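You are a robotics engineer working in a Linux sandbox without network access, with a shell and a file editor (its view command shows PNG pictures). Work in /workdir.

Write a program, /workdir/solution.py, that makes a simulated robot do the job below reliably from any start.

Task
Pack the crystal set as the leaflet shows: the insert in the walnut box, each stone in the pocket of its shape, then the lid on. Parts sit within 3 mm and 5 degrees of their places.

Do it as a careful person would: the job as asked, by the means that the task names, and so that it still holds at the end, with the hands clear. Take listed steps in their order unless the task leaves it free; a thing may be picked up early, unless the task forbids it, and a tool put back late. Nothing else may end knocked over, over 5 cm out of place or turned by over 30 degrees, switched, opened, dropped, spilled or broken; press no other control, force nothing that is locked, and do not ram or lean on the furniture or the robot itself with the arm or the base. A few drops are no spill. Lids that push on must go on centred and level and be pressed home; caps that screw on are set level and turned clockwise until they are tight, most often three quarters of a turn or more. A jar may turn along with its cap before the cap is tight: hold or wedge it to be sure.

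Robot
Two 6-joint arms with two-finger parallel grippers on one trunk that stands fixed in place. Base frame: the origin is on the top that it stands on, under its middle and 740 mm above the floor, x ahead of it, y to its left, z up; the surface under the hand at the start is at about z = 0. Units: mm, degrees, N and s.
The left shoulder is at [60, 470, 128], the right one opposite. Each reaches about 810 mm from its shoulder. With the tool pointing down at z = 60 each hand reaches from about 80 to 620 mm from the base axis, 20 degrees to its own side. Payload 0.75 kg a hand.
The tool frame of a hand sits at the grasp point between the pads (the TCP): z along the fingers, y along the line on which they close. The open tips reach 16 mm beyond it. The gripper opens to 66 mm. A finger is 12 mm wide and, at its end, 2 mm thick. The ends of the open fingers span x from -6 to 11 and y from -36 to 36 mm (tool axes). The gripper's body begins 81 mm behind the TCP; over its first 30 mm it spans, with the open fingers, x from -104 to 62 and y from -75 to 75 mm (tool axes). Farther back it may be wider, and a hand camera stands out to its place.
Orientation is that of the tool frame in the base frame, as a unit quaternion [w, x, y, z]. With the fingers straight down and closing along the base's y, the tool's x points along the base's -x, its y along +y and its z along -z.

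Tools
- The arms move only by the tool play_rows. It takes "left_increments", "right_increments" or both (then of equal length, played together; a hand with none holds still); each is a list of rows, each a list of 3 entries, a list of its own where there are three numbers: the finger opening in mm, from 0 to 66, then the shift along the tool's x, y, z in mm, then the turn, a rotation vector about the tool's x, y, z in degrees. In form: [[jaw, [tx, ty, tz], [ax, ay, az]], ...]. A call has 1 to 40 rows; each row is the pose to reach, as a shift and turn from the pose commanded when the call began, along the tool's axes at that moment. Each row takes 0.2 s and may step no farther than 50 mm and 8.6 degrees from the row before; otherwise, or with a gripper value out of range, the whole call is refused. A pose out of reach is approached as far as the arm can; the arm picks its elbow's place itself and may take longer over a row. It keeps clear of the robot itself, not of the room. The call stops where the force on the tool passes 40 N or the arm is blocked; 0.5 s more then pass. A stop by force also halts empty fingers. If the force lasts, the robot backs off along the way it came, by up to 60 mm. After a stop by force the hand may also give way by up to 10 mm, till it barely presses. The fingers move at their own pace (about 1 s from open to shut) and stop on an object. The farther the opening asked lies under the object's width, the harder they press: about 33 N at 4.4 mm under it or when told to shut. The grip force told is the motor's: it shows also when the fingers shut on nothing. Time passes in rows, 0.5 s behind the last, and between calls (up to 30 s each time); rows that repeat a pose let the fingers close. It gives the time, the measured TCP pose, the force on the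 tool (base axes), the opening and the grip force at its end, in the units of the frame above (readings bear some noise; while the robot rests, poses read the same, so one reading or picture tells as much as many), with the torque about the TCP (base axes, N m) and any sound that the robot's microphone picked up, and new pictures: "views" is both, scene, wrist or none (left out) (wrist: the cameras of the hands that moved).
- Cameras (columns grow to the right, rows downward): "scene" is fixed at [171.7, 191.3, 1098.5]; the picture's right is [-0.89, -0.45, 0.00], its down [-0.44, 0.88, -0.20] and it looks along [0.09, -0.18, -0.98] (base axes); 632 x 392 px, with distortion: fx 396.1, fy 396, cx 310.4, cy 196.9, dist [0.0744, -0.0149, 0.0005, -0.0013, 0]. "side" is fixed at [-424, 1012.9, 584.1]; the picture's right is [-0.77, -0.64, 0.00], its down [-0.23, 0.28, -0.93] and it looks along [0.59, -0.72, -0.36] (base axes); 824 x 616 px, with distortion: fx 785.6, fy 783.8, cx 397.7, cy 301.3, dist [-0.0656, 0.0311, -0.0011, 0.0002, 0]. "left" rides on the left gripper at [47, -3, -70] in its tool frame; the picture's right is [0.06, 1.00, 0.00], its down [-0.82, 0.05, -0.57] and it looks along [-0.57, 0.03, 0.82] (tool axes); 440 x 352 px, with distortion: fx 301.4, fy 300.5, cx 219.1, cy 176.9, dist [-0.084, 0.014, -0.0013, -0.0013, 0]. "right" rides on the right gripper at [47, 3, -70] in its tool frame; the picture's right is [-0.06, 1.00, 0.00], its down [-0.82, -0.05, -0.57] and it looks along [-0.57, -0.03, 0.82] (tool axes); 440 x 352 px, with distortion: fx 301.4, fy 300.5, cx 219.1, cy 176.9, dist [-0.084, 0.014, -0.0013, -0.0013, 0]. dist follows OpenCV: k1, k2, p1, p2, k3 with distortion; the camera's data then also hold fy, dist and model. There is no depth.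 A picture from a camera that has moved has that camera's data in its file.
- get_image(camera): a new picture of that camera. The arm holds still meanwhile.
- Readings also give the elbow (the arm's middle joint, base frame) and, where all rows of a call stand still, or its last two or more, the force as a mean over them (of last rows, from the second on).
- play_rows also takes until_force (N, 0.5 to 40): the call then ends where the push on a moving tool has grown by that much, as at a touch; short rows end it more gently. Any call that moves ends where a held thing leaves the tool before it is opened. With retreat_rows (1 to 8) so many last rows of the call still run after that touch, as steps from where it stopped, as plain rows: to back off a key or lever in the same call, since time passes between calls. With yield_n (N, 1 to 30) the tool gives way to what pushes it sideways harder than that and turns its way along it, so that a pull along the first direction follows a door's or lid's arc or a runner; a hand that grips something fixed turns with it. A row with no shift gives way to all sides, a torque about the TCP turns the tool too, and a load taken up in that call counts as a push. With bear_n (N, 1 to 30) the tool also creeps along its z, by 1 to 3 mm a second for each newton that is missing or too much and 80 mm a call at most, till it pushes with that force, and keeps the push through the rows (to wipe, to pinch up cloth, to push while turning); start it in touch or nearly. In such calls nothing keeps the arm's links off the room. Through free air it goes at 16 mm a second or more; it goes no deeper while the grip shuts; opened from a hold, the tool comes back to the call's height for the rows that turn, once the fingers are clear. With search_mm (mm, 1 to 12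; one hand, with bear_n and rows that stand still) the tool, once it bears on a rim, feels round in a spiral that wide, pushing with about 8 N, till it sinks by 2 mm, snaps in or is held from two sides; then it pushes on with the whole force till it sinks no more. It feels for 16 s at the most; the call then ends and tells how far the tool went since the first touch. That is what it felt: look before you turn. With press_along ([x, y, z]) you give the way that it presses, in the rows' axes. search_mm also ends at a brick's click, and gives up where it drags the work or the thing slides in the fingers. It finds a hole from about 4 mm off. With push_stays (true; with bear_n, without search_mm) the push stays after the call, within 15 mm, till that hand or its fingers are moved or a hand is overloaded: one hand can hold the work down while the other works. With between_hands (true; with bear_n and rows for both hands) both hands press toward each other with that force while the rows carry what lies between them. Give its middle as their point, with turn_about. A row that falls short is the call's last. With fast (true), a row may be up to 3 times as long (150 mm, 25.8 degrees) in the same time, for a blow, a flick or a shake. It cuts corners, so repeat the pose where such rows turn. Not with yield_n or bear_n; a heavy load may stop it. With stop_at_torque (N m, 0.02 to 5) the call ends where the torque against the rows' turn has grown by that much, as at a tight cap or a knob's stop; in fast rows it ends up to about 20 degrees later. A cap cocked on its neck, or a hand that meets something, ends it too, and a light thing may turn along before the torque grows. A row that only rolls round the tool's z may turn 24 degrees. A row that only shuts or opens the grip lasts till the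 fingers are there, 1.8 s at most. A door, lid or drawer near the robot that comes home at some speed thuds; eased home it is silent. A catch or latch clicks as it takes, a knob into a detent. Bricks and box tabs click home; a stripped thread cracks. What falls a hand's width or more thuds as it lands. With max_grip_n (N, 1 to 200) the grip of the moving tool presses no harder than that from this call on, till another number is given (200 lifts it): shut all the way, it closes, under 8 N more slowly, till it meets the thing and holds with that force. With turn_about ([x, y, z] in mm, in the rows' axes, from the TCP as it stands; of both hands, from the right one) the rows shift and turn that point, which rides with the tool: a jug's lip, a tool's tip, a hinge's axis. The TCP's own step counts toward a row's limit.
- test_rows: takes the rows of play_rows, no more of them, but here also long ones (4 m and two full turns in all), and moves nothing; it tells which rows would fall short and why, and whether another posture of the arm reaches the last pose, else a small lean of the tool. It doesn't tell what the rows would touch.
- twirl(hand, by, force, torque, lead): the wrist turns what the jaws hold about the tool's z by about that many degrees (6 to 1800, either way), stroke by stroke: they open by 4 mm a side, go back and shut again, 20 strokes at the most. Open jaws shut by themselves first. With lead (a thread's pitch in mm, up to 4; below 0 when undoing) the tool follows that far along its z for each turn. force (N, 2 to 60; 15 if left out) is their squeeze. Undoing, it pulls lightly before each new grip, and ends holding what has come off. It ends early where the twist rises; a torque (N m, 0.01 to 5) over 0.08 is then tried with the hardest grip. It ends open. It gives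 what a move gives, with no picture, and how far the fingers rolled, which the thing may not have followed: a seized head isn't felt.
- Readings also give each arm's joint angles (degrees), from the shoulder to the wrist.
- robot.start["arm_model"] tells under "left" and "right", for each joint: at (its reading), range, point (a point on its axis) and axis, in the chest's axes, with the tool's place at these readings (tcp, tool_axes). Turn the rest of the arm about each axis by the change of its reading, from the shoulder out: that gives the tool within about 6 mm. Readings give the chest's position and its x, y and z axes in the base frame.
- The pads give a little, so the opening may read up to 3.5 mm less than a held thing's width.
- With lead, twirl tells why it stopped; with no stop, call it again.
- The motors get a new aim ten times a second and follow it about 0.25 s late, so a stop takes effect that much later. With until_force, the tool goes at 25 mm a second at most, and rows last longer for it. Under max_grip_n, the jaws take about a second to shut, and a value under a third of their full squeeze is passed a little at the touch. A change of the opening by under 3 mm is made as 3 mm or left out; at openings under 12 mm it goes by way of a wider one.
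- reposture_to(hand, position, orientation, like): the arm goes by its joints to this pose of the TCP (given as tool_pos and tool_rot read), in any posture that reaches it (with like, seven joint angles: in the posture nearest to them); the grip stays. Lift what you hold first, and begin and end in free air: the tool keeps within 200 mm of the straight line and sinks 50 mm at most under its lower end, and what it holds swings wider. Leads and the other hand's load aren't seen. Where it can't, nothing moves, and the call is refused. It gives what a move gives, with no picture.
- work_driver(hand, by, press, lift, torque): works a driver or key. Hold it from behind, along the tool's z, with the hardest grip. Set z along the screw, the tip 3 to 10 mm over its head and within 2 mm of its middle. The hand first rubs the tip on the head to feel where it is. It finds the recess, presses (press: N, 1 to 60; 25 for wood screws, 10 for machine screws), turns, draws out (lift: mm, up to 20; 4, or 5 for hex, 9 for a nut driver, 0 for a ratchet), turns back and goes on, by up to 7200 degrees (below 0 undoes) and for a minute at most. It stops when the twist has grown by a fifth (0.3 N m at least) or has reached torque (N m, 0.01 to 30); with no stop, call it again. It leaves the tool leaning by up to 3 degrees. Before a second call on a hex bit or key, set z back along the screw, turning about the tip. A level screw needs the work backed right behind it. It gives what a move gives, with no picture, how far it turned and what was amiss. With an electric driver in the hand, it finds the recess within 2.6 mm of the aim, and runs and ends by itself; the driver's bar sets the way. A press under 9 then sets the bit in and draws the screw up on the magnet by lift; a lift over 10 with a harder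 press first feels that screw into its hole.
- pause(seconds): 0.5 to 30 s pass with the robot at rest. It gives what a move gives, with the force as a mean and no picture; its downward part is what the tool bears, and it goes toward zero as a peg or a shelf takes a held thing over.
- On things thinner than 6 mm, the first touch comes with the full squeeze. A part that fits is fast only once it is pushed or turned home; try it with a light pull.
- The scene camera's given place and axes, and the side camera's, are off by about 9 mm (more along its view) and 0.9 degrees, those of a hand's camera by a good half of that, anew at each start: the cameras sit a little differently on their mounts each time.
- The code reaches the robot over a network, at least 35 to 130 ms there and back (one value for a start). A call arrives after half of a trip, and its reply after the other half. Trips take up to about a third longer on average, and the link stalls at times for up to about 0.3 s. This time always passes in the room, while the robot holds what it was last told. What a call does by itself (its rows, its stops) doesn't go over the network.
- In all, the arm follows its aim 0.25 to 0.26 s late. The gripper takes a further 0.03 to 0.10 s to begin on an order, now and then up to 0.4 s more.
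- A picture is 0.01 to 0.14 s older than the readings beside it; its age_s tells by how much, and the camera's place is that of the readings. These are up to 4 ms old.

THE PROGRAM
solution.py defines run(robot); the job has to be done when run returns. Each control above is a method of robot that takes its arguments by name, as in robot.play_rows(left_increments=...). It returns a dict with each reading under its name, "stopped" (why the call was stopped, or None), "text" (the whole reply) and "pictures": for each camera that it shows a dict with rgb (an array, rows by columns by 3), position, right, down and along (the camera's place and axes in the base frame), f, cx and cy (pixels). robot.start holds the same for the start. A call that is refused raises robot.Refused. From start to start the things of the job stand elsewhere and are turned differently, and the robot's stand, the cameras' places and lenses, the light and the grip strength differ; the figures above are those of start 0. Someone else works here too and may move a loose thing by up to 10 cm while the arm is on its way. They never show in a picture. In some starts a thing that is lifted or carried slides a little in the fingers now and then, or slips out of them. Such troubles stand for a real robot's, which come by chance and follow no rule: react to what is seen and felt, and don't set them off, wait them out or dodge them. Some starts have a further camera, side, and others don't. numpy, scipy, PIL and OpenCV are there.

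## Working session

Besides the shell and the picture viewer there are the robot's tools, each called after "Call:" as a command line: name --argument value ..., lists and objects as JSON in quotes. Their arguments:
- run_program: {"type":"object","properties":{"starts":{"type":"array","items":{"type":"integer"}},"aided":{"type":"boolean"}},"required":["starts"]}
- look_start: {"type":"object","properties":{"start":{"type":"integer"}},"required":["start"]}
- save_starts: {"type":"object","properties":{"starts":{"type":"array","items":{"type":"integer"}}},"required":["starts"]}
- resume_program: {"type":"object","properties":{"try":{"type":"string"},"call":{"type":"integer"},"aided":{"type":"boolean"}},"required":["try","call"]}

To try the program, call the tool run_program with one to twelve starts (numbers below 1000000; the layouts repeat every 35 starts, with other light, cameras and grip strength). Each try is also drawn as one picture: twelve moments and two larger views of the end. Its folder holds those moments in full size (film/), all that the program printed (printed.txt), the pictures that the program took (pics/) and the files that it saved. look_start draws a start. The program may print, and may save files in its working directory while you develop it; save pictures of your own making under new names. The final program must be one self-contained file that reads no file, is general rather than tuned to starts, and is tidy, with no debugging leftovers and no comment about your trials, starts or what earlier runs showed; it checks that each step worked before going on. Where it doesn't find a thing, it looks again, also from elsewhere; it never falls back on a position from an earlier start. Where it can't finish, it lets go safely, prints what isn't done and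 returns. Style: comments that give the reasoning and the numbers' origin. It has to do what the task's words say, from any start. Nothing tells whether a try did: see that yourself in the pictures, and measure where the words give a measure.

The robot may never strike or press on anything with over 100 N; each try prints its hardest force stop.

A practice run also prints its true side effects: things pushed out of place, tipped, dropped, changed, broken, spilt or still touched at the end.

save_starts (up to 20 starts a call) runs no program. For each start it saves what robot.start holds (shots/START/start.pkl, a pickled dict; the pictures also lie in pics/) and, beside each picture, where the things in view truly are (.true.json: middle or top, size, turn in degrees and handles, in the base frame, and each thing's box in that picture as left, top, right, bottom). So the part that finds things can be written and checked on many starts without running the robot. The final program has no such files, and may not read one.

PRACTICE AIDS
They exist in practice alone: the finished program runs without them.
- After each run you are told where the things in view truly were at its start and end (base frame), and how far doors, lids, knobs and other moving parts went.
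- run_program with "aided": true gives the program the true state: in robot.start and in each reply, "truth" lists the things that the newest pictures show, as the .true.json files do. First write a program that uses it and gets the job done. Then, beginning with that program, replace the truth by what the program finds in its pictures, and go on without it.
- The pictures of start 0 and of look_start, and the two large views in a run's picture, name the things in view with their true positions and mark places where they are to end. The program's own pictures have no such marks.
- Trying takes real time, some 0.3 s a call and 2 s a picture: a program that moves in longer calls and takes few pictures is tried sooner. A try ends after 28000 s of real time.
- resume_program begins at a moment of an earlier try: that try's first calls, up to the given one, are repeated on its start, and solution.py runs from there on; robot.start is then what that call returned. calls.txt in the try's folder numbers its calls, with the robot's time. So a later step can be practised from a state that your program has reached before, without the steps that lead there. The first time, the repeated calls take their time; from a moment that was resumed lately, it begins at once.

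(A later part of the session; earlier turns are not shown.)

```bash
cd /workdir && cat src/p3*.py src/p4*.py
```

```text
# ---------------------------------------------------------------------------- pictures

WAYS = regular(24, 1)       # directions in a picture in which a silhouette's extent is taken


class View:
    """A hand camera's picture, with the joints and the opening at which it was taken."""

    def __init__(self, picture, arm):
        self.arm, self.joints, self.opening = arm, arm.joints, arm.opening
        self.raw = cv2.GaussianBlur(picture["rgb"].astype(np.float32), (0, 0), 0.6)
        self.size = np.array(self.raw.shape[1::-1])
        self.focal = np.array([picture["f"], picture.get("fy", picture["f"])])
        self.centre = np.array([picture["cx"], picture["cy"]])
        self.lens = picture.get("dist", np.zeros(5))
        self.camera = None
        self.free = np.ones(self.raw.shape[:2], np.uint8)

    @property
    def rgb(self):
        return self.raw * self.arm.balance.astype(np.float32)

    def pixels(self, points):
        """Projects points in the camera's frame, with OpenCV's lens model."""
        x, y = np.moveaxis(np.clip(points[..., :2] / np.maximum(points[..., 2:], 1), -1.6, 1.6), -1, 0)
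        k1, k2, p1, p2, k3 = self.lens
        r2 = x * x + y * y
        radial = 1 + r2 * (k1 + r2 * (k2 + r2 * k3))
        return self.centre + self.focal * np.stack([x * radial + 2 * p1 * x * y + p2 * (r2 + 2 * x * x),
                                                    y * radial + p1 * (r2 + 2 * y * y) + 2 * p2 * x * y], -1)

    def cover(self, free, points, margin=3):
        """Clears in a mask the convex silhouette of points given in the camera's frame."""
        # The body is cut off just before the camera and round the picture, where the lens model ends.
        front, back = points[points[:, 2] > 5][:, None], points[points[:, 2] <= 5]
        cuts = front + (back - front) * (front[..., 2:] - 5) / (front[..., 2:] - back[:, 2:])
        points = np.vstack([front[:, 0], cuts.reshape(-1, 3)])
        if len(points) > 2:
            hull = cv2.convexHull((points[:, :2] / points[:, 2:]).astype(np.float32))
            area, hull = cv2.intersectConvexConvex(hull, rectangle(1.9, 1.6).astype(np.float32))
            if area > 0:
                border = np.linspace(hull[:, 0], np.roll(hull[:, 0], -1, 0), 6, axis=1).reshape(-1, 2)
                border = [self.pixels(at_height(100 * border, 100)).round().astype(np.int32)]
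                cv2.fillPoly(free, border, 0)
                cv2.polylines(free, border, True, 0, 2 * margin + 1)

    def hide_fingers(self, mount):
        """Each finger is a wedge on a wide root that fills the picture's lower corner."""
        wedge = np.vstack([FINGER[:4], np.linspace(FINGER[3], (-27.8, 7.2, -55), 6)])
        root = np.array([(15, 13, -12), (15, 45, -12), (15, 80, -12), (-22, 80, -50), (-22, 8, -50)])
        for sign in (1, -1):
            for piece in (wedge, root):
                self.cover(self.free, apply(inv(mount), (piece + [0, self.opening / 2, 0]) * [1, sign, 1]))

    def sample(self, image, pixels, method=cv2.INTER_LINEAR):
        pixels = pixels.astype(np.float32)
        return cv2.remap(image, pixels[..., 0], pixels[..., 1], method, borderMode=cv2.BORDER_CONSTANT)

    def is_free(self, free, pixels):
        inside = np.all((pixels > 2) & (pixels < self.size - 3), -1)
        spot = np.clip(pixels.round().astype(int), 0, self.size - 1)
        return inside & (free[spot[..., 1], spot[..., 0]] > 0)

    def tangents(self, mask, spot):
        """Outward normals of the planes through the camera that touch a stone-sized patch near the spot."""
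        mask = cv2.morphologyEx((mask * self.free).astype(np.uint8), cv2.MORPH_OPEN, np.ones((3, 3)))
        _, labels, stats, middles = cv2.connectedComponentsWithStats(mask)
        point = apply(inv(self.camera), spot)
        scale = self.focal[0] / point[2]
        # From any side a stone covers 400 to 1000 square millimetres.
        areas = stats[:, cv2.CC_STAT_AREA] / scale ** 2
        merits = areas * (areas < 1300) * np.exp(-(norm(middles - self.pixels(point), axis=1) / scale / 40) ** 2)
        if not merits.max() > 80:
            return None
        pixels = (np.argwhere(labels == merits.argmax())[:, None, ::-1] - self.centre) / self.focal
        rays = cv2.undistortPoints(pixels, np.eye(3), np.array(self.lens))[:, 0]
        # From any side a stone is 25 to 35 mm across on average; sheen may wash a whole face out.
        whole = 23 < np.ptp(rays @ WAYS.T, axis=0).mean() * point[2] < 44
        return unit(np.c_[WAYS, -(rays @ WAYS.T).max(0)]) @ self.camera[:3, :3].T if whole else None

    def coverage(self, place, part):
        """How well the picture shows a part at this place: the share in view, over its distance."""
        points = apply(inv(self.camera) @ place, part.edges["at"])
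        return (self.is_free(self.free, self.pixels(points)) & (points[:, 2] > 20)).mean() ** 3 / norm(points.mean(0))


class EdgeSearch:
    """Looks across each visible sample of a model for the picture's edge of the right contrast."""

    def __init__(self, view, image, free, edges, placed, reach):
        sight = inv(placed)[:3, 3] - edges["at"]
        facing = (sight * edges["normal"]).sum(1) / norm(sight, axis=1)
        contrast = np.where(facing[:, None] > 0, edges["facing"], edges["averted"])
        # A face seen at a grazing angle is too thin to tell its two edges apart.
        opposed = (edges["facing"] * edges["averted"]).sum(1) < -0.01
        grazing = (facing > -0.15 * opposed) & (facing < 0.08) & (edges["facing"] != edges["averted"]).any(1)
        points = apply(placed, edges["at"])
        seen = contrast.any(1) & ~grazing & (points[:, 2] > 20) & view.is_free(free, view.pixels(points))
        edges, contrast, points = edges[seen], contrast[seen], points[seen]
        self.edges, self.count = edges, len(edges)
        self.slopes, self.offsets, self.weights = np.zeros((0, 6)), np.zeros(0), np.zeros(0)
        if not self.count:
            return
        self.pixels = view.pixels(points)
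        flow = np.stack([view.pixels(points + 0.01 * axis) - self.pixels for axis in placed[:3, :3].T], -1) / 0.01
        tangent = np.einsum("nij,nj->ni", flow, edges["along"])
        tangent /= norm(tangent, axis=1)[:, None] + 1e-9
        across = tangent[:, ::-1] * [-1, 1]
        across *= np.sign(np.einsum("ni,nij,nj->n", across, flow, edges["normal"]))[:, None]
        pull = np.einsum("ni,nij->nj", across, flow)
        self.across, self.slopes = across, np.c_[pull, np.radians(np.cross(edges["at"], pull))]

        steps = np.arange(-reach - 1, reach + 1.1, 0.5)
        line = self.pixels[:, None] + steps[:, None] * across[:, None]
        profile = sum(view.sample(image, line + side * tangent[:, None], cv2.INTER_CUBIC) for side in (-0.7, 0, 0.7)) / 3
        rise = np.einsum("nsc,nc->ns", profile[:, 2:] - profile[:, :-2], contrast)
        before, middle, after = rise[:, :-2], rise[:, 1:-1], rise[:, 2:]
        peaks = (middle >= before) & (middle > after) & view.is_free(free, line[:, 2:-2])
        best = (np.where(peaks, middle, 0) * np.exp(-0.5 * (steps[2:-2] / reach) ** 2)).argmax(1)
        pick = np.arange(self.count), best
        bulge = np.minimum(before[pick] - 2 * middle[pick] + after[pick], -1e-6)
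        self.offsets = steps[2:-2][best] + np.clip(0.25 * (before[pick] - after[pick]) / bulge, -0.5, 0.5)
        # The cameras' grain gives rises of about 2 levels a pixel; from 10 on an edge is sharp.
        self.weights = np.where(peaks[pick], np.clip((middle[pick] - 2) / 8, 0, 1), 0)

    def matched(self, step):
        """Which samples have an edge within a pixel of where this step puts them."""
        return (self.weights > 0) & (abs(self.offsets - self.slopes @ step) < 1)


class Plan:
    """Pictures merged into a map of one horizontal plane, in the axes of a given frame."""

    def __init__(self, views, frame, half_size, cell):
        self.frame, self.cell = frame, cell
        self.xs, self.ys = (np.arange(-half, half + cell / 2, cell) for half in half_size)
        grid = np.stack([*np.meshgrid(self.xs, self.ys), np.zeros((len(self.ys), len(self.xs)))], -1)
        total, weight = 0, 0
        for view in views:
            points = apply(inv(view.camera) @ frame, grid)
            pixels = view.pixels(points)
            # The nearest picture counts most, as it is the sharpest.
            share = (view.is_free(view.free, pixels) & (points[..., 2] > 20)) * (300 / norm(points, axis=-1)) ** 6
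            total, weight = total + view.sample(view.rgb, pixels) * share[..., None], weight + share
        self.seen = weight > 0
        self.rgb = (total / np.maximum(weight, 1e-12)[..., None]).astype(np.float32)

    def matches(self, likeness, regions, yaws, count=1, apart=60):
        """Best places of a pattern, as (score, pose), the best first.

        likeness runs from 0 to 1. A region is (outline, hole or None, weight); the score sums
        weight times its mean likeness, taken from -1 to 1, with 0 where nothing was seen.
        """
        evidence = ((2 * likeness - 1) * self.seen).astype(np.float32)
        radius = int(max(norm(outline, axis=1).max() for outline, _, _ in regions) / self.cell) + 2
        best, best_yaw = np.full(evidence.shape, -np.inf, np.float32), np.zeros(evidence.shape)
        for yaw in yaws:
            kernel = 0
            for outline, hole, weight in regions:
                mask = np.zeros((2 * radius + 1,) * 2, np.uint8)
                for polygon, value in ((outline, 255), (hole, 0)):
                    if polygon is not None:
                        corners = (polygon @ turn((0, 0, yaw))[:2, :2].T / self.cell + radius) * 16
                        cv2.fillPoly(mask, [corners.round().astype(np.int32)], value, cv2.LINE_AA, 4)
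                kernel = kernel + mask * np.float32(weight / mask.sum())
            score = cv2.filter2D(evidence, -1, kernel, borderType=cv2.BORDER_CONSTANT)
            best_yaw[score > best] = yaw
            best = np.maximum(best, score)
        found = []
        for _ in range(count):
            row, column = np.unravel_index(best.argmax(), best.shape)
            found.append((best[row, column], self.frame @ level(self.xs[column], self.ys[row], 0, best_yaw[row, column])))
            cv2.circle(best, (int(column), int(row)), int(apart / self.cell), -9, -1)
        return found


def ramp(value, low, high):
    return np.clip((value - low) / (high - low), 0, 1)


def walnut_likeness(rgb):
    """Walnut is dark and redder than green; the table is light, tray and robot are grey."""
    red, green, _ = np.moveaxis(rgb + 1, -1, 0)
    return ramp(green / TABLE_COLOUR[1], 0.8, 0.66) * ramp(red / green, 1.06, 1.16)


def grey_likeness(rgb):
    """The insert has no tint, unlike the table, and is far lighter than tray and robot."""
    red, green, blue = np.moveaxis(rgb + 1, -1, 0)
    return ramp(blue / red, 0.76, 0.86) * ramp(blue / red, 1.3, 1.15) * ramp(green / TABLE_COLOUR[1], 0.36, 0.5)


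def hue_likeness(rgb, stone):
    """Red, orange and yellow lie only 25 degrees apart; the other hues have more room."""
    chroma = rgb - rgb.mean(-1, keepdims=True)
    error = np.degrees(np.arccos(np.clip(chroma @ stone.hue / (norm(chroma, axis=-1) + 1e-6), -1, 1)))
    leeway = 20 if stone.hue[0] > 0.4 else 30
    return ramp(error, leeway, 0.6 * leeway)


def stone_likeness(plan, stone):
    """The stone's hue, and clearly more of it than in the 70 mm of ground round about."""
    strength = plan.rgb @ stone.hue
    ground = cv2.medianBlur(np.clip(np.where(plan.seen, strength, 40), 0, 255).astype(np.uint8), int(35 / plan.cell) * 2 + 1)
    return hue_likeness(plan.rgb, stone) * ramp(strength - ground, 12, 28)


def stone_mask(rgb, stone):
    """Lit or in shade, a stone is more saturated in its hue than table, walnut and greys are."""
    def saturation(colour):
        return colour @ stone.hue / (colour.mean(-1) + 5)

    ground = max(saturation(TABLE_COLOUR), saturation(WALNUT_COLOUR), 0)
    return (hue_likeness(rgb, stone) > 0) & (saturation(rgb) > 0.7 * ground + 0.3 * saturation(stone.colour))


def poses_within(stone, views, tangents, count=40):
    """Poses in which a stone best fills its silhouettes, whichever way up it lies."""
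    normals = np.vstack(tangents)
    offsets = np.concatenate([planes @ view.camera[:3, 3] for view, planes in zip(views, tangents)])
    # For a given turn the rest is linear: the place, each camera's sideways error, and the blur.
    design = np.c_[normals, np.kron(np.eye(len(views)), 0.5 * WAYS), np.full(len(normals), 0.2)]
    solver = solve(design.T @ design + 0.1 * np.diag(np.arange(design.shape[1]) > 2), design.T)

    def place(turns):
        rests = offsets - (normals @ turns @ stone.corners.T).max(-1)
        fits = rests @ solver.T
        for _ in range(3):                                  # sheen or a neighbour may cut a patch short
            fits += np.clip(rests - fits @ design.T, -0.7, 0.7) @ solver.T
        return np.log1p(((rests - fits @ design.T) / 0.5) ** 2).mean(-1), fits[..., :3]

    chance = np.random.default_rng(0)
    turns = Rotation.from_quat(chance.normal(size=(8000, 4))).as_matrix()
    turns = turns[turns[:, 2, 2] > np.cos(np.radians(stone.most_tilt))]
    turns = turns[np.argsort(place(turns)[0])[:count]]
    for spread in (6, 4, 2, 1):
        tries = Rotation.from_rotvec(np.vstack([np.zeros(3), chance.normal(0, np.radians(spread), (24, 3))])).as_matrix()
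        turns = np.array([(tries @ one)[place(tries @ one)[0].argmin()] for one in turns])
    return [pose(position, one) for position, one in zip(place(turns)[1], turns)]
# ---------------------------------------------------------------------------- the estimate


class Belief:
    """One extended Kalman filter over the arms' errors and the parts' poses."""

    def __init__(self):
        self.mean, self.cov = np.zeros(0), np.zeros((0, 0))

    def add(self, spread):
        """Appends unknowns that are zero give or take the spread; returns their indices."""
        index = len(self.mean) + np.arange(len(spread))
        self.mean, self.cov = np.pad(self.mean, (0, len(spread))), np.pad(self.cov, (0, len(spread)))
        self.reset(index, spread)
        return index

    def reset(self, index, spread):
        self.mean[index], self.cov[index, :], self.cov[:, index] = 0, 0, 0
        self.loosen(index, spread)

    def loosen(self, index, spread):
        self.cov[index, index] += np.square(spread)

    def fade(self, index, spread, keep):
        """Lets an error of the given spread keep only a share of its value, and renews the rest."""
        self.mean[index] *= keep
        self.cov[index, :] *= keep
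        self.cov[:, index] *= keep
        self.loosen(index, np.array(spread) * np.sqrt(1 - keep ** 2))

    def match(self, view, image, free, edges, predict, index, reaches, guess=None, depth_error=0.0):
        """Fits a model to a picture without changing the belief yet.

        predict gives the model's pose in the camera's frame for a state, and index lists the
        unknowns that it depends on. The search starts at the guessed pose, if there is one,
        and narrows over reaches, in pixels. depth_error is the share of the distance that the
        model's apparent size leaves in doubt.
        """
        # What blur and the model's own errors leave unknown however many samples agree.
        floor = np.diag(np.square([0.08, 0.08, 0.15, 0.05, 0.05, 0.03]))
        state = self.mean.copy()
        sight = depth_error * inv(predict(state))[:3, 3]
        floor[:3, :3] += np.outer(sight, sight)
        slack = np.zeros(6) if guess is None else untwist(inv(predict(state)) @ guess)
        for reach in reaches:
            placed = predict(state)
            back, slopes = inv(placed), np.zeros((6, len(state)))
            for unknown in index:
                nudged = state.copy()
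                nudged[unknown] += 0.01
                slopes[:, unknown] = untwist(back @ predict(nudged)) / 0.01
            search = EdgeSearch(view, image, free, edges, placed @ twist(slack), reach)
            link = self.cov @ slopes.T
            spread = slopes @ link + floor
            expected, step = slopes @ (self.mean - state) - slack, np.zeros(6)
            for tolerance in np.maximum(reach * 0.6 ** np.arange(6), 0.5):
                misses = (search.offsets - search.slopes @ step) / tolerance
                # A sample is good to 0.6 px; those that miss by more than the tolerance drop out.
                weights = search.weights / (1 + misses ** 2) ** 2 / 0.6 ** 2
                knowledge = search.slopes.T @ (weights[:, None] * search.slopes)
                gain = inv(np.eye(6) + knowledge @ spread)
                pull = gain @ (search.slopes.T @ (weights * search.offsets) - knowledge @ expected)
                step = expected + spread @ pull
            state, slack = self.mean + link @ pull, floor @ pull
        shrink = link @ gain @ knowledge @ link.T
        return Match(search, search.matched(step), predict(state) @ twist(slack), state, self.cov - (shrink + shrink.T) / 2, pull, spread)

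    def accept(self, match):
        self.mean, self.cov = match.mean, match.cov


class Match:
    """A fit, and the measures by which it is judged."""

    def __init__(self, search, matched, placed, mean, cov, pull, spread):
        self.search, self.matched, self.placed, self.mean, self.cov = search, matched, placed, mean, cov
        self.count = int(matched.sum())
        self.share = self.count / max(search.count, 1)
        self.surprise = np.sqrt(pull @ spread @ pull)       # how many sigmas it moves the belief
        # The share of agreement in the worst direction: a long part that has slid along its
        # length still matches on most of its outline, but not at its ends.
        agreed, visible = (rows.T @ rows + inv(spread) for rows in (search.slopes[matched], search.slopes))
        self.support = np.linalg.eigvals(solve(visible, agreed)).real.min()

    def merit(self):
        return self.count * (1 + self.support)
```

```bash
cd /workdir && cat src/p5*.py src/p6*.py
```

```text
# ---------------------------------------------------------------------------- one arm

OPEN = 66.0
TRAVEL, CARRY, SLOW = 36.0, 22.0, 8.0       # top speeds in mm a row; the robot allows 50


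def hand_pose(x, y, z, yaw, pitch=0.0):
    """Fingers down and the camera looking toward yaw; a pitch makes it look more steeply down."""
    return level(x, y, z, yaw) @ FINGERS_DOWN @ spin(y=pitch)


def aimed_at(point, distance, yaw, pitch=0.0):
    """Hand pose that has the point in the clear middle of the picture, between the fingertips."""
    return hand_pose(*point, yaw, pitch) @ shift(-47 + 0.42 * distance, 0, 70 - 0.91 * distance)


class Arm:
    """Moves one arm by its true (estimated) tool pose, allowing for its soft, sticky joints."""

    # What constant joint offsets leave unexplained; it changes as the arm moves on.
    WOBBLE = (0.5, 0.5, 0.4, 0.12, 0.12, 0.12)
    # Spreads as the description gives them: degrees in the joints, millimetres in the mount.
    OFFSETS, MOUNT_ERROR = (1, 1, 1.2, 2.5, 2.5, 3), (4, 4, 7, 0.35, 0.35, 0.35)

    def __init__(self, robot, side, belief):
        self.robot, self.side, self.belief = robot, side, belief
        self.sign = 1 if side == "left" else -1
        self.offsets, self.mount_error, self.wobble = map(belief.add, (self.OFFSETS, self.MOUNT_ERROR, self.WOBBLE))
        self.unknowns = np.r_[self.offsets, self.mount_error, self.wobble]
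        self.balance, self.nominal_mount = np.ones(3), camera_mount(side)
        # Reading less command after a joint has turned down (row 0) or up (row 1); learned in use.
        self.lag = np.array([[0.1, 1.3, 0.5, 0.15, 0.2, 0.2], [-0.1, -0.6, -0.3, -0.15, -0.2, -0.2]])
        self.jaw, self.stopped = OPEN, None
        self.read(robot.start)
        self.command = self.joints.copy()

    def read(self, reply):
        """The joints read to 0.1 degrees; the tool's pose, good to 0.1 mm, refines them."""
        self.reply, self.opening, self.force = reply, reply[self.side + "_grip_width"], np.array(reply[self.side + "_force"])
        joints = np.delete(reply[self.side + "_joint angles"], 2) * np.array([-self.sign, 1, 1, -self.sign, 1, -self.sign])
        w, *axis = reply[self.side + "_tool_rot"]
        told = pose(reply[self.side + "_tool_pos"], turn(np.degrees(2 * np.arctan2(norm(axis), w)) * np.array(axis) / norm(axis)))
        tool, trust = forward(self.side, joints), 1 / np.array([0.1, 0.1, 0.1, 0.04, 0.04, 0.04])
        slopes = np.array([untwist(inv(tool) @ forward(self.side, joints + 0.01 * one)) / 0.01 for one in np.eye(6)]).T
        self.joints = joints + np.linalg.lstsq(np.vstack([slopes * trust[:, None], np.eye(6) / 0.035]),
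                                               np.r_[untwist(inv(tool) @ told) * trust, np.zeros(6)], rcond=None)[0]

    def pose(self, state=None, joints=None):
        state = self.belief.mean if state is None else state
        return forward(self.side, (self.joints if joints is None else joints) + state[self.offsets]) @ twist(state[self.wobble])

    def mount(self, state=None):
        return self.nominal_mount @ twist((self.belief.mean if state is None else state)[self.mount_error])

    def camera(self, state=None, joints=None):
        return self.pose(state, joints) @ self.mount(state)

    def joints_for(self, tool):
        """The joint readings at which the tool truly has this pose."""
        state = self.belief.mean
        return inverse(self.side, tool @ inv(twist(state[self.wobble]))) - state[self.offsets]

    def can_reach(self, tool):
        return reachable(self.side, forward(self.side, self.joints_for(tool))) and reachable(self.side, tool)

    def outward(self, point):
        """Heading from the shoulder to a point: there the hand's roll is in its middle."""
        x, y = np.subtract(point[:2], SHOULDER[self.side][:2])
        return np.degrees(np.arctan2(y, x))

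    def between(self, first, last, pace):
        """Joints along the tool's straight way between two postures, starting and ending softly."""
        start, end = forward(self.side, first), forward(self.side, last)
        # The hand cannot roll past half a turn, so the joints say which way round it goes.
        swing = (last[0] - last[5]) - (first[0] - first[5])
        rest = turn_vector((turn((0, 0, swing)) @ start[:3, :3]).T @ end[:3, :3])
        way = end[:3, 3] - start[:3, 3]
        angle = norm(turn_vector(turn((0, 0, swing / 20)) @ start[:3, :3] @ turn(rest / 20) @ start[:3, :3].T)) * 20
        count = int(np.ceil(1.35 * max(norm(way) / pace, angle / min(8.0, 0.3 * pace), 0.01)))
        time = np.arange(1, count + 1) / count
        path = np.array([inverse(self.side, pose(start[:3, 3] + share * way, turn((0, 0, share * swing)) @ start[:3, :3] @ turn(share * rest)))
                         for share in 0.4 * time + 0.6 * (1 - np.cos(np.pi * time)) / 2])
        # Midway the roll may swing out farther than at either end; its range ends at 175 degrees.
        path[:, 5] = np.clip(np.degrees(np.unwrap(np.radians(path[:, 5]))), -172, 172)
        return list(path)

    def play(self, commands, look=False, **options):
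        """Commands these joints, one set a row; returns the picture at the end if asked to look."""
        before, poses = self.pose(), [forward(self.side, self.command)]
        for joints in commands + commands[-1:] * look:      # a still row lets the picture catch up
            last, step = poses[-1], untwist(inv(poses[-1]) @ forward(self.side, joints))
            rows = int(max(norm(step[:3]) / 49, norm(step[3:]) / 8.5)) + 1
            poses += [last @ twist(step * (row + 1) / rows) for row in range(rows)]
        while len(poses) > 1:
            # Rows are turns from the call's first pose: 20 of them stay under half a turn.
            steps, poses = [untwist(inv(poses[0]) @ one) for one in poses[1:21]], poses[min(20, len(poses) - 1):]
            rows = [[float(self.jaw), step[:3].tolist(), step[3:].tolist()] for step in steps]
            self.read(self.robot.play_rows(**{self.side + "_increments": rows},
                                           views="wrist" if look and len(poses) == 1 else "none", **options))
            self.stopped = self.reply["stopped"] or "out of reach" in self.reply["text"]
            # After a stop the robot goes on from where the arm is.
            self.command = self.joints.copy() if self.stopped else inverse(self.side, poses[0])
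            if self.stopped:
                break
        gone = untwist(inv(before) @ self.pose())
        self.belief.fade(self.wobble, self.WOBBLE, 0.98 * np.exp(-norm(gone[:3]) / 200 - norm(gone[3:]) / 90))
        if look:
            pictures = self.reply["pictures"] or self.robot.get_image(camera=self.side)["pictures"]
            view = View(pictures[self.side], self)
            view.camera = self.camera()
            view.hide_fingers(self.mount())
            return view
        return None

    def stay(self, jaw=None, rows=1, look=False, **options):
        self.jaw = self.jaw if jaw is None else jaw
        return self.play([self.command] * rows, look, **options)

    def relax(self):
        """Stops pushing: the command goes to where each joint is held by its friction alone."""
        self.play([self.joints - self.lag.mean(0)])

    def go(self, *targets, pace=TRAVEL, jaw=None, look=False, **options):
        """Moves through true tool poses along straight lines."""
        self.jaw = self.jaw if jaw is None else jaw
        path, commands, lag = [self.joints], [], self.joints - self.command
        for target in targets:
            path += self.between(path[-1], self.joints_for(target), pace)
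        for step, joints in zip(np.diff(path, axis=0), path[1:]):
            # Each joint trails by its friction, which builds up within about 0.1 degrees of turn.
            full = np.where(step > 0, self.lag[1], self.lag[0])
            lag = full + (lag - full) * np.exp(-abs(step) / 0.1)
            commands.append(joints - lag)
        view = self.play(commands, look, **options)
        if not self.stopped and self.force[2] < 5:
            for joint in np.flatnonzero((abs(path[-1] - path[max(0, len(path) - 4)]) > 0.7) & (abs(lag - full) < 0.05)):
                self.lag[int(step[joint] > 0), joint] += 0.4 * np.clip(self.joints[joint] - path[-1][joint], -0.7, 0.7)
        return view

    def nudge(self, step, point):
        """Adds a shift, and a turn about a point of the tool, to the command; both in base axes.

        Repeated with what is still amiss, this winds up the joints until they overcome friction.
        """
        command = forward(self.side, self.command)
        pivot = pose(point - self.pose()[:3, 3] + command[:3, 3])
        self.play([inverse(self.side, pivot @ twist(step) @ inv(pivot) @ command)])

    def see_fingers(self, view):
        """The fingers' outline in the picture shows how the camera sits on the hand."""
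        # The mount is least sure along the view, so the search starts from three depths.
        match = max((self.belief.match(view, view.raw, np.ones_like(view.free), finger_edges(view.opening),
                                       lambda state: inv(self.mount(state)), self.mount_error, (reach, 14, 8, 4, 2, 2),
                                       shift(z=depth) @ inv(self.mount()))
                     for reach, depth in ((14, 0), (30, 0), (22, -9), (22, 9))), key=lambda match: match.count)
        if match.share < 0.75 or match.count < 50 or match.surprise > 6:
            return False
        self.belief.accept(match)
        view.camera, view.free[:] = self.camera(joints=view.joints), 1
        view.hide_fingers(self.mount())
        return True

    def balance_colours(self, view):
        """Takes the picture's commonest tint, that of the table, for the known one."""
        pixels = view.raw[view.free > 0][::7] + 1
        tint = np.log(pixels[:, 0] / pixels[:, 2])
        table = pixels[(abs(tint - np.median(tint)) < 0.1) & (pixels[:, 1] > np.percentile(pixels[:, 1], 30))]
        self.balance = TABLE_COLOUR / np.median(table if len(table) else pixels, 0)


# ---------------------------------------------------------------------------- finding things


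class Trouble(Exception):
    """A step has failed and cannot be put right."""


def standing(across, around, height=0.15):
    """Spread of the pose of something that stands on a level surface."""
    return across, across, height, 0.05, 0.05, around


class Scene:
    """The two arms and the parts, and the ways to find a part and to measure its pose."""

    def __init__(self, robot):
        self.belief = Belief()
        self.left, self.right = (Arm(robot, side, self.belief) for side in ("left", "right"))
        self.cradle, self.box, self.insert, self.lid = (make().join(self.belief) for make in (make_cradle, make_box, make_insert, make_lid))
        self.stones = [Stone(name).join(self.belief).belongs(self.insert, pocket_place(number), POCKET_DEPTH, STONES[name][4])
                       for number, name in enumerate(STONES)]
        self.insert.belongs(self.box, shift(z=BOX_FLOOR), BOX_SIZE[2] - BOX_FLOOR)
        # The insert stands proud of the box, and the lid goes over it down to the box's rim.
        self.lid.belongs(self.insert, shift(z=self.insert.depth), INSERT_SIZE[2] - self.insert.depth)
        self.parts = [self.insert, *self.stones, self.lid]

    def fit(self, view, part, reaches=(4, 2, 2), behind=(), guess=None, image=None, edges=None):
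        """Matches a part to the picture, leaving out what the fingers and the given parts hide."""
        arm, free = view.arm, view.free.copy()
        if part.holder is arm and part in self.stones:
            free[:] = 1                                     # the camera looks in between the pads
        for other in behind:
            view.cover(free, apply(inv(view.camera), other.body()))

        def predict(state):
            if part.holder is arm:
                return inv(arm.mount(state)) @ part.local(state)
            return inv(arm.camera(state, view.joints)) @ part.pose(state)

        unknowns = np.r_[part.index, arm.mount_error] if part.holder is arm else np.r_[part.unknowns, arm.unknowns]
        image = view.rgb if image is None else image
        return self.belief.match(view, image, free, part.edges if edges is None else edges, predict, unknowns, reaches, guess, part.depth_error)

    def fit_box(self, view, guess=None):
        """Matches the empty box and its cradle as one."""
        # The dark outline has no look-alikes near it, so it can be sought from far off first.
        outline = np.concatenate([rim(self.box.outline, BOX_SIZE[2], HIDDEN, LIGHTER, 4),
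                                  rim(rectangle(*CRADLE_INSIDE), CRADLE_SIZE[2], LIGHTER, HIDDEN, 4)])
        light = cv2.GaussianBlur(np.dstack([100 * (1 - walnut_likeness(view.rgb))] * 3).astype(np.float32), (0, 0), 1)
        guesses = [self.fit(view, self.cradle, (reach, 12, 6), guess=guess, image=light, edges=outline).placed for reach in (8, 20, 40)]
        edges = np.concatenate([self.box.edges, self.cradle.edges])
        return max((self.fit(view, self.cradle, guess=start, edges=edges) for start in guesses + [guess]), key=Match.merit)

    def trust(self, view, match, share=0.6, count=25):
        """Takes a match into the belief if enough edges agree and it is no wild jump."""
        good = match.share >= share and match.support >= share / 2 and match.count >= count and match.surprise < 6
        if good:
            self.belief.accept(match)
            view.camera = view.arm.camera(joints=view.joints)
        return good

    def candidates(self, views, part, frame, half_size, yaws=range(0, 180, 3), count=1):
        """Where a long part may lie, from its colour inside its outline and none round it."""
        plan = Plan(views, frame @ shift(z=part.height), half_size, 3.0)
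        regions = [(widened(part.outline, 14), widened(part.outline, 4), -0.4)]
        if part is self.insert:
            likeness, regions = grey_likeness(plan.rgb), regions + [(part.outline, None, 0.6)]
        else:
            label = rectangle(*LABEL_SIZE)
            likeness = walnut_likeness(plan.rgb)
            regions += [(part.outline, label, 0.45), (label, None, -0.15 if part is self.lid else 0.15)]
        return [(score, place @ shift(z=-part.height)) for score, place in plan.matches(likeness, regions, yaws, count)]

    def calibrate(self, arm):
        """Learns the arm's errors from its fingers and from the box, seen from all sides."""
        y = arm.sign
        finger_views = []
        for vantage in ((250, 225 * y, 250, -90 * y), (170, 100 * y, 250, -20 * y), (330, 200 * y, 240, -120 * y), (200, 330 * y, 240, -50 * y)):
            views = arm.go(hand_pose(*vantage, 10), jaw=30, look=True), arm.stay(OPEN, rows=4, look=True)
            finger_views += [view for view in views if arm.see_fingers(view)]
            arm.balance_colours(views[1])
            if len(finger_views) >= 2 and self.first_sight_of_box(views[1]):
                break
        else:
            raise Trouble(f"the {arm.side} hand's camera does not find the box")
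        box_views, spot = [views[1]], apply(self.cradle.pose(), (-100 * y, 0, BOX_SIZE[2]))
        for swing, pitch, distance in ((-150, 15, 200), (-90, 5, 270), (-40, 5, 200), (0, -10, 160), (70, 0, 260), (140, 15, 200)):
            vantage = aimed_at(spot, distance, arm.outward(spot) + swing * y, pitch)
            # Between the camera's pole and the leaflet.
            if arm.can_reach(vantage) and 140 < vantage[0, 3] < 400:
                box_views.append(arm.go(vantage, look=True))
                self.trust(box_views[-1], self.fit_box(box_views[-1]), count=60)
        return finger_views, box_views

    def recalibrate(self, pictures):
        """Goes over all pictures again: the first fits were linearised degrees from the truth."""
        self.belief.cov[:] = 0
        self.cradle.put(self.cradle.pose(), standing(20, 5))
        for arm, (finger_views, box_views) in pictures.items():
            self.belief.loosen(arm.unknowns, arm.OFFSETS + arm.MOUNT_ERROR + arm.WOBBLE)
            for view in finger_views:
                arm.see_fingers(view)
            seen = 0
            for view in box_views:
                self.belief.reset(arm.wobble, arm.WOBBLE)
                seen += self.trust(view, self.fit_box(view), count=60)
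            self.belief.reset(arm.wobble, arm.WOBBLE)
            if seen < 3:
                raise Trouble(f"the {arm.side} arm could not be calibrated on the box")
        self.box.put(pose(), standing(0.2, 0.05, 0), self.cradle)

    def first_sight_of_box(self, view):
        known = self.cradle.base is not None
        for _, guess in self.candidates([view], self.box, shift(300, 50), (330, 400), count=3):
            # The leaflet shows the box with its -x end, which takes the cube, at the robot's left.
            guess = guess @ spin(z=180 * (guess[1, 0] > 0))
            if not known:
                self.cradle.put(guess, standing(40, 10))
            if self.trust(view, self.fit_box(view, inv(view.camera) @ guess), share=0.7, count=100):
                return True
        self.cradle.base = self.cradle.base if known else None
        return False

    def dots_agree(self, view, placed):
        """The label's row of dots runs from red to purple; the wrong way round, text lies there."""
        spots = at_height([(LABEL_DOTS[0] * share, LABEL_DOTS[1]) for share in np.linspace(-1, 1, 7)], LID_SIZE[2])
        pixels = view.pixels(apply(placed, spots))
        red, _, blue = view.sample(view.rgb, pixels[None])[0].T + 1
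        warmth = np.log(red / blue)
        return view.is_free(view.free, pixels).all() and warmth[:3].mean() - warmth[4:].mean() > 0.4

    def glimpses(self, views, part, lift=0):
        """Poses at which a part's colour shows in these pictures, the likeliest first."""
        for view in views:
            view.camera = view.arm.camera(joints=view.joints)
        aims = np.array([view.camera[:2, 3] + view.camera[:2, 2] * view.camera[2, 3] for view in views])
        frame, half_size = shift(*(aims.min(0) + aims.max(0)) / 2, lift), np.ptp(aims, axis=0) / 2 + 260
        if part not in self.stones:
            return [place for score, place in self.candidates(views, part, frame, half_size, count=3) if score > 0.3]
        plan = Plan(views, frame @ shift(z=part.top), half_size, 2.0)
        blob = [(regular(16, 10), None, 0.7), (regular(16, 36), regular(16, 28), -0.3)]
        matches = plan.matches(stone_likeness(plan, part), blob, [0], count=6, apart=30)
        return [place @ shift(z=-part.top) for score, place in matches if score > 0.45]

    def locate(self, views, part):
        """Looks for a loose part in these pictures; if it is not made out, it keeps its last place."""
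        last = None if part.base is None else part.pose()
        # A long part that has fallen may lie on the box or on the stones.
        for lift in (0,) if part in self.stones else (0, 20, 40):
            for guess in self.glimpses(views, part, lift):
                for view in sorted(views, key=lambda view: -view.coverage(guess, part))[:2]:
                    if self.stone_at(view, part, guess[:2, 3]) if part in self.stones else self.long_part_at(view, part, guess):
                        return True
        part.put(last, standing(2, 2))
        return False

    def long_part_at(self, view, part, guess):
        """Fits the insert or the lid both ways round: lying flat on the table, or propped up askew."""
        top, ways = shift(z=part.height), []
        for base in (guess, guess @ spin(z=180)):
            starts = [(base @ top @ spin(x=roll) @ inv(top), (10, 10, 12, 10, 6, 3), 1.0) for roll in (0, -20, 20)]
            starts += [(base, standing(10, 3), 1.1)] * bool(guess[2, 3] < 1)
            fits = []
            for start, spread, favour in starts:
                part.put(start, spread)
                match = max((self.fit(view, part, (reach, 6, 4, 2, 2)) for reach in (5, 14)), key=Match.merit)
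                if part is self.insert or self.dots_agree(view, match.placed):
                    fits.append((favour * match.merit(), start, match))
            ways += sorted(fits, key=lambda fit: fit[0])[-1:]
        ways.sort(key=lambda fit: -fit[0])
        if not ways or (len(ways) == 2 and ways[0][0] < 1.15 * ways[1][0]):
            return False
        _, part.base, match = ways[0]
        return self.trust(view, match, share=0.65, count=100)

    def stone_at(self, view, stone, spot):
        """Fits a stone that stands upright on table or tray; its top's outline gives its turn."""
        near = Plan([view], shift(*spot), (40, 40), 2.0)
        on_tray = near.seen.any() and np.mean(near.rgb[near.seen].mean(1) < 0.5 * TABLE_COLOUR.mean()) > 0.5
        floor = TRAY_FLOOR * on_tray
        plan = Plan([view], shift(*spot, floor + stone.top), (36, 36), 0.5)
        likeness, light = stone_likeness(plan, stone) * plan.seen, plan.rgb.mean(2)
        if (likeness > 0.5).sum() < 100:
            return False
        # The sides get about half the light of the top.
        top = likeness * ramp(light / np.percentile(light[likeness > 0.5], 75), 0.55, 0.8)
        regions = [(stone.outline, widened(stone.outline, -3), 0.5), (widened(stone.outline, 3), stone.outline, -0.5)]
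        guess = plan.matches(top, regions, range(0, stone.period, 4))[0][1]
        stone.put(guess @ shift(z=-stone.top), standing(2, 4, 0.4 if on_tray else 0.2))
        return self.trust(view, self.fit(view, stone), share=0.7, count=40)

    def fit_loose(self, view, stone):
        return self.fit(view, stone, (6, 3, 2), edges=stone.silhouette(apply(inv(stone.pose()), view.camera[:3, 3])))

    def fallen_stone_at(self, views, stone, spot):
        """Fits a stone in any pose: its patches of colour propose poses, and its edges choose."""
        shown = [(view, view.tangents(stone_mask(view.rgb, stone), spot)) for view in views]
        shown = [(view, planes) for view, planes in shown if planes is not None]
        if len(shown) < 2:
            return False
        last, rated = stone.pose(), []
        for place in poses_within(stone, *zip(*shown)):
            stone.put(place, (3, 3, 3, 3, 3, 3))
            fits = [self.fit_loose(view, stone) for view, _ in shown]
            rated.append((np.mean([match.share - 0.03 * match.surprise for match in fits]), place))
        rating, place = max(rated, key=lambda entry: entry[0])
        stone.put(place if rating > 0.65 else last, (3, 3, 4, 4, 4, 4))
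        return rating > 0.65 and sum(self.trust(view, self.fit_loose(view, stone)) for view in views) > 1
```

```bash
cd /workdir && cat src/p7*.py src/p9*.py
```

```text
# ---------------------------------------------------------------------------- looking about

# Vantages (x, y, z, yaw, pitch) that cover the left arm's half of the table; the right arm has
# their mirror images. They keep the hand 100 mm clear of the leaflet and of the camera's pole.
VANTAGES = ((250, 60, 240, 0, 10), (170, 160, 200, 0, 12), (230, 290, 200, 0, 12), (300, 400, 200, -50, 12), (260, 540, 240, 10, 10))
MORE_VANTAGES = ((330, 200, 200, -20, 10), (380, 330, 200, 0, 0), (330, 480, 200, 60, 10), (290, 150, 220, -140, 10),
                 (230, 300, 220, -150, 10), (180, 20, 200, -60, 10))
SAFE_HEIGHT = 100.0         # of an empty hand's TCP: its tips then pass 30 mm over the closed box


class Mishap(Exception):
    """A step has gone wrong in a way that a fresh attempt can put right."""


def extra(error, slack, limit):
    """A correction for an error: none within the slack, else a little more than it, up to the limit."""
    size = norm(error)
    return -error * min(size + slack, limit) / size if size > slack else 0 * error


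def amiss(actual, wanted):
    """Shift and turn, in base axes, by which a pose is off."""
    return np.r_[actual[:3, 3] - wanted[:3, 3], turn_vector(actual[:3, :3] @ wanted[:3, :3].T)]


class Searcher(Scene):
    """Moves the empty hands about, to find the parts and to check that they are in place."""

    def __init__(self, robot):
        super().__init__(robot)
        self.busy, self.views = [self.left, self.right], []

    def park(self, arm):
        if arm in self.busy:
            self.busy.remove(arm)
            self.fly(arm, hand_pose(240, 400 * arm.sign, 220, -20 * arm.sign))

    def use(self, arm):
        """Only one arm is over the table's middle at a time."""
        self.park(self.right if arm is self.left else self.left)
        self.busy = [arm]

    def fly(self, arm, target, **options):
        """Takes an empty hand up, over and down; it turns while it is away from the leaflet."""
        here = arm.pose()
        if here[2, 3] < SAFE_HEIGHT - 8:
            arm.go(shift(z=SAFE_HEIGHT - here[2, 3]) @ here, pace=CARRY)
        ends = [pose((min(end[0, 3], 330), end[1, 3], max(end[2, 3], SAFE_HEIGHT)), end[:3, :3]) for end in (arm.pose(), target)]
        far = norm(amiss(*ends)[:3]) > 60 or norm(amiss(*ends)[3:]) > 20
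        route = [end for end, beyond in zip(ends, (here, target)) if far and (beyond[0, 3] > 350 or beyond[2, 3] < SAFE_HEIGHT - 8)]
        return arm.go(*filter(arm.can_reach, route), target, **options)

    def look(self, arm, vantage):
        self.use(arm)
        return self.fly(arm, vantage, jaw=OPEN, look=True)

    def vantages(self, arm, table):
        poses = (hand_pose(x, y * arm.sign, z, yaw * arm.sign, pitch) for x, y, z, yaw, pitch in table)
        return [(arm, vantage) for vantage in poses if arm.can_reach(vantage)]

    def vantages_of(self, point, distance, aside=0.0):
        """Views of a point from sides at least 17 degrees apart, by the handier arm first."""
        found, rays = [], []
        for arm in sorted((self.left, self.right), key=lambda arm: norm(point - SHOULDER[arm.side]) - 150 * (arm in self.busy)):
            for pitch, swing in product((5, -10, -25), (0, -70, 70, -140, -35, 35)):
                vantage = aimed_at(point, distance, arm.outward(point) + swing * arm.sign + aside, pitch)
                ray = unit(point - (vantage @ arm.mount())[:3, 3])
                # Between the trunk and the leaflet, which leans back.
                clear = 120 < vantage[0, 3] < 330 + vantage[2, 3] / 2 and vantage[2, 3] > 70
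                if clear and arm.can_reach(vantage) and all(ray @ other < np.cos(np.radians(17)) for other in rays):
                    found.append((arm, vantage))
                    rays.append(ray)
        return found

    def prepare(self):
        """Calibrates both arms on the empty box, and looks over the table."""
        pictures = {}
        for arm in (self.right, self.left):
            self.use(arm)
            pictures[arm] = self.calibrate(arm)
            self.views += [self.look(*vantage) for vantage in self.vantages(arm, VANTAGES)]
        self.recalibrate(pictures)
        found = [part for part in self.parts if self.locate(self.views, part)]
        # What else has a stone's colour now, such as a bead, is never to be taken for it later.
        for stone in set(found) & set(self.stones):
            stone.look_alikes = [place[:3, 3] for place in self.glimpses(self.views, stone)
                                 if all(norm(place[:3, 3] - part.middle()) > 40 for part in found)]

    def search(self, part):
        """Looks round the part's last place first, then all over the table, and follows up each glimpse."""
        if part.base is None:
            last = (self.glimpses(self.views, part) + [self.cradle.pose()])[0][:3, 3]
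        else:
            last = np.r_[part.middle()[:2], 0]
        everywhere = self.vantages(self.left, VANTAGES + MORE_VANTAGES) + self.vantages(self.right, VANTAGES + MORE_VANTAGES)
        everywhere.sort(key=lambda entry: (entry[0].sign * last[1] < 0, norm(entry[1][:3, 3] - last)))
        followed = 3 * part.look_alikes
        for vantage in self.vantages_of(last, 290 if part in self.stones else 360)[:4] + everywhere:
            spots = [place[:3, 3] for place in self.glimpses([self.look(*vantage)], part)]
            for spot in sorted(spots, key=lambda spot: norm(spot - last))[:2]:
                # A spot gets three chances, from other sides each time.
                chance = sum(norm(spot - other) < 25 for other in followed)
                if chance < 3:
                    followed.append(spot)
                    if self.examine(part, spot + (0, 0, part.top), (0, 30, -30)[chance]):
                        return
        raise Trouble(f"the {part.name} is nowhere to be seen")

    def examine(self, part, spot, aside):
        """Looks at a spot from several sides; a part counts as found once two pictures agree on its pose."""
        views, met, found = [], part.base is not None, False
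        for vantage in self.vantages_of(spot, 170 if part in self.stones else 320, aside)[:4]:
            views.append(self.look(*vantage))
            if found and self.track(views[-1], part, np.full(6, 0.1)):
                return True
            found = self.locate(views[-1:], part)
            if len(views) == 2 and not found and not self.glimpses(views, part):
                return False
        # All stones stand upright at first; only one that was met before can have fallen.
        return met and part in self.stones and self.fallen_stone_at(views, part, spot)

    def hiding(self, view, part):
        """The other parts that can stand between the camera and this one."""
        def in_front(other):
            if other.holder is view.arm or other.holder is part:
                return True
            heights = other.body()[:, 2].max(), part.body()[:, 2].max()
            nearer = norm(other.pose()[:3, 3] - view.camera[:3, 3]) < norm(part.pose()[:3, 3] - view.camera[:3, 3])
            return heights[0] > heights[1] + 3 or (nearer and heights[0] > heights[1] - 3)

        return [other for other in self.parts + [self.box]
                if other is not part and other.base is not None and part.holder is not view.arm and in_front(other)]

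    def see(self, view, part, reaches=(4, 2, 2), guess=None):
        """Matches what can be seen of a part; in the hand's shade a stone shows only its silhouette."""
        edges = part.crown if part.holder is part.host else part.edges
        if part in self.stones and part.holder is not part.host:
            edges = part.silhouette(inv(inv(view.camera) @ part.pose() if guess is None else guess)[:3, 3])
            # What lies down in a pocket does not show.
            sunk = abs(apply(inv(self.insert.pose()) @ part.pose(), edges["at"])) < np.divide(INSERT_SIZE, (2, 2, 1)) - 1.5
            edges = edges[~sunk.all(1)]
        return self.fit(view, part, reaches, self.hiding(view, part), guess, edges=edges)

    def track(self, view, part, spread):
        """Updates the pose of a part that may have moved by about this much; tells if it was seen."""
        self.belief.loosen(part.index, spread)
        return self.trust(view, self.see(view, part)) or self.trust(view, self.see(view, part, (10, 5, 2, 2)), share=0.7)

    def track_box(self, view, unsure=None):
        """The box is loose and gets pushed about; its cradle ties the arm to the table."""
        self.trust(view, self.see(view, self.cradle))
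        uppermost = next(part for part in (self.lid, self.insert, self.box) if part is self.box or part.holder is part.host)
        if uppermost is not unsure:
            self.belief.loosen(self.box.index, standing(0.3, 0.1, 0))
            self.track(view, uppermost, np.zeros(6))

    def place_of(self, part):
        """Of the places that a part's symmetry allows, the one nearest to how it is turned."""
        angle = heading(inv(part.host.pose() @ part.place) @ part.pose())
        return part.place @ spin(z=round(angle / part.period) * part.period)

    def offset(self, part):
        """The part's pose in the frame of its place."""
        return inv(part.host.pose() @ self.place_of(part)) @ part.pose()

    def views_of(self, part, *at_hand):
        """Pictures of a part's place, taken only as they are asked for."""
        yield from at_hand
        place = part.host.pose() @ part.place
        if part in self.stones:
            vantages = self.vantages_of(apply(place, (0, 0, part.top)), 155)[:4]
        else:
            ends = [self.vantages_of(apply(place, (x, 0, part.top)), 230)[:3] for x in (70, -70)]
            vantages = [vantage for pair in zip(ends[0], ends[1][::-1]) for vantage in pair]
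        for vantage in vantages:
            yield self.look(*vantage)

    def measure(self, part, *at_hand):
        """Measures a part that was let go at its place; tells if it is seen there in two pictures."""
        place, size = self.place_of(part), np.ptp(part.outline, axis=0)
        spread = (2, 2, 2.5, *np.minimum(np.degrees(2.5 / size[::-1]), 3), np.degrees(2 / size.max()))
        guesses, seen = [inv(part.host.pose()) @ part.pose(), place], 0
        part.put(guesses[0], spread, part.host)
        if part in self.stones:
            self.belief.loosen(self.box.index, standing(1.2, 0.3, 0))       # it has 1.8 mm of play
        for view in self.views_of(part, *at_hand):
            self.track_box(view, part)
            if seen:
                seen += self.track(view, part, np.zeros(6))
            else:
                fits = [self.see(view, part, (8, 4, 2, 2), inv(view.camera) @ part.host.pose() @ guess) for guess in guesses]
                seen += self.trust(view, max(fits, key=Match.merit), share=0.7)
            if seen == 2:
                return True
        part.put(part.pose(), np.full(6, 2.0))
        return False


# ---------------------------------------------------------------------------- the job

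ATTEMPTS = 12


class Job(Handler):
    """Packs the parts in the leaflet's order; whatever goes wrong leads to a fresh look and try."""

    def __init__(self, robot):
        super().__init__(robot)
        self.chance = np.random.default_rng(0)

    def goals(self, part):
        return [part.host.pose() @ part.place @ spin(z=angle) for angle in range(0, 360, part.period)]

    def bare_places(self, part):
        """Where a part can stand free: for each spot, the best first, the turns that leave it room."""
        box_x, found = self.cradle.pose()[0, 3], []
        # Stones go beside the box, about midway between the arms.
        spots = [(box_x + x, y) for x in (-90, 90, -130) for y in (0, -40, 40, -80, 80) if box_x + x > 120]
        others = [other.body() for other in self.parts + [self.cradle] if other.base is not None and other is not part]
        for spot in spots if part in self.stones else [TURNING_PLACE, (box_x + 100, 80), (280, 350)]:
            places = [level(*spot, 0, yaw) for yaw in range(0, 360, 30)]
            places = [place for place in places if all(gap(apply(place, part.corners), body) > 20 for body in others)]
            ground = Plan(self.views, shift(*spot), (30, 30), 5.0)
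            on_tray = (ground.seen & (ground.rgb[..., 1] < 0.4 * TABLE_COLOUR[1])).mean() > 0.2
            found.append((on_tray, len(found), places))
        return [places for *_, places in sorted(found) if places]

    def relays(self, part):
        """Ways to stand a part where a hand that reaches its place can take it over."""
        # To get a stone out from between others, a less sure hold will do.
        grips = self.grips(part) + [(14, grip_pose(0, 0, 8, yaw)) for yaw in range(0, 360, 15) if part in self.stones]
        for places in self.bare_places(part):
            plans = []
            for place in places:
                onward = self.plans(part, place, self.goals(part), self.grips(part)[::5])
                if onward:
                    plans += [(cost + onward[0][0], *rest) for cost, *rest in self.plans(part, part.pose(), [place], grips)]
            if plans:
                return plans
        return []

    def rescues(self, stone):
        """Ways to stand a fallen stone up: the hand leans one way to take it and the other to set it down.

        Let go within 30 degrees of upright it rights itself, as none tips over under 40 degrees.
        """
        start = stone.pose()
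        lines = [(0, line) for line in stone.grip_lines] + [(8, np.degrees(np.arctan2(start[2, 0], -start[2, 1])))]
        # Across its sides, by a proper line or else the level one, with the tips 5 mm past its middle.
        grips = [(cost, hand_pose(0, 0, stone.top / 2, line + side, pitch) @ shift(-FINGER_MIDDLE, 0, 5 - FINGER_TIP))
                 for cost, line in lines for side in (90, -90) for pitch in range(-170, 180, 10)]
        grips = [(cost, grip) for cost, grip in grips if lean(start @ grip) < MOST_LEAN]
        for places in self.bare_places(stone):
            plans = []
            for (cost, grip), pitch in product(grips, range(-36, 37, 12)):
                turned = hand_pose(0, 0, 0, 0, pitch) @ inv(grip)
                turned = stone.resting(pose(-apply(turned, (0, 0, stone.top / 2))) @ turned, 0)
                left = tilt(turned) if stone.pointed else min(tilt(turned), 180 - tilt(turned))
                # The pointed stone may lie on a facet; from there it is turned onto its side first.
                if left < max(30, tilt(start) - 55 if stone.pointed and tilt(start) > 105 else 0):
                    plans += self.plans(stone, start, [place @ turned for place in places], [(cost + 1.5 * left, grip)])
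            if plans:
                return plans
        return []

    def advance(self, part, tries):
        """Moves a part into its place, or else to where it can be taken on from; tells if it is seen there."""
        plans = [] if self.has_fallen(part) else self.plans(part, part.pose(), self.goals(part), self.grips(part))
        # A stone is rather handed on than set in with a strong lean or with fingers in the way.
        direct = plans and (part not in self.stones or plans[0][0] < 20)
        if not direct:
            detours = self.rescues(part) if self.has_fallen(part) else self.relays(part)
            plans, direct = detours or plans, not detours
        if not plans:
            raise Mishap(f"no hand can get at the {part.name}")
        # The more tries it has taken, the more readily another way is chosen.
        _, arm, grip, goal = min(plans, key=lambda plan: plan[0] + 2 * tries * self.chance.random())
        self.take(arm, part, grip)
        if direct:
            self.seat(arm, part, goal)
        return direct or self.set_down(arm, part, goal)

    def let_go(self, part):
        """Puts back what a hand still holds, or notes where it fell."""
        arm = part.holder
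        if arm not in (self.left, self.right):
            return
        if self.holds(arm, part):
            places = [part.home] * (part.home is not None) + sum(self.bare_places(part), [])
            place = next((place for place in places if self.cost(arm, part, inv(part.local()), place) < 40), None)
            try:
                if place is not None:
                    self.set_down(arm, part, place)
            except Mishap as mishap:
                print(f"{mishap} while it is put back")
        if self.holds(arm, part):
            arm.relax()
            self.stand(arm, part, 0)
        elif part.holder is arm:
            part.put(level(*part.middle()[:2], 0, heading(part.pose())), standing(5, 5))

    def find_again(self, part):
        """A part that was lost over its place may well be in it; once in, a tight one is not pulled out."""
        near = part.base is not None and norm(self.offset(part)[:2, 3]) < 8
        if not (near and self.measure(part) and self.has_entered(part)):
            self.search(part)
        if not self.settle(part) and part not in self.stones and self.has_entered(part):
            raise Mishap(f"the {part.name} sticks")

    def pack(self, part, known):
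        tries = 0
        while not part.packed:
            if tries == ATTEMPTS:
                raise Trouble(f"the {part.name} would not go into its place")
            try:
                if not known:
                    self.find_again(part)
                known = part.packed or self.advance(part, tries)
            except Mishap as mishap:
                print(f"{mishap}; looking again")
                self.let_go(part)
                known = False
            tries += 1

    def review(self):
        """Makes sure that every stone is still in its pocket before the lid hides it."""
        unseen = self.stones
        for view in islice(self.views_of(self.insert), 4):
            self.track_box(view)
            unseen = [stone for stone in unseen if not self.track(view, stone, np.full(6, 0.3))]
            if not unseen:
                break
        for stone in unseen:
            stone.packed = False
            self.pack(stone, known=False)


def run(robot):
    job = Job(robot)
    try:
        job.prepare()
        for part in job.parts:
            if part is job.lid:
                job.review()
            job.pack(part, known=part.base is not None)
        print("The set is packed.")
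    except (Trouble, robot.Refused) as trouble:
        for part in job.parts:
            job.let_go(part)
        print(f"Stopped: {trouble}. Not packed: {', '.join(part.name for part in job.parts if not part.packed)}.")
    for arm in list(job.busy):
        job.park(arm)
```

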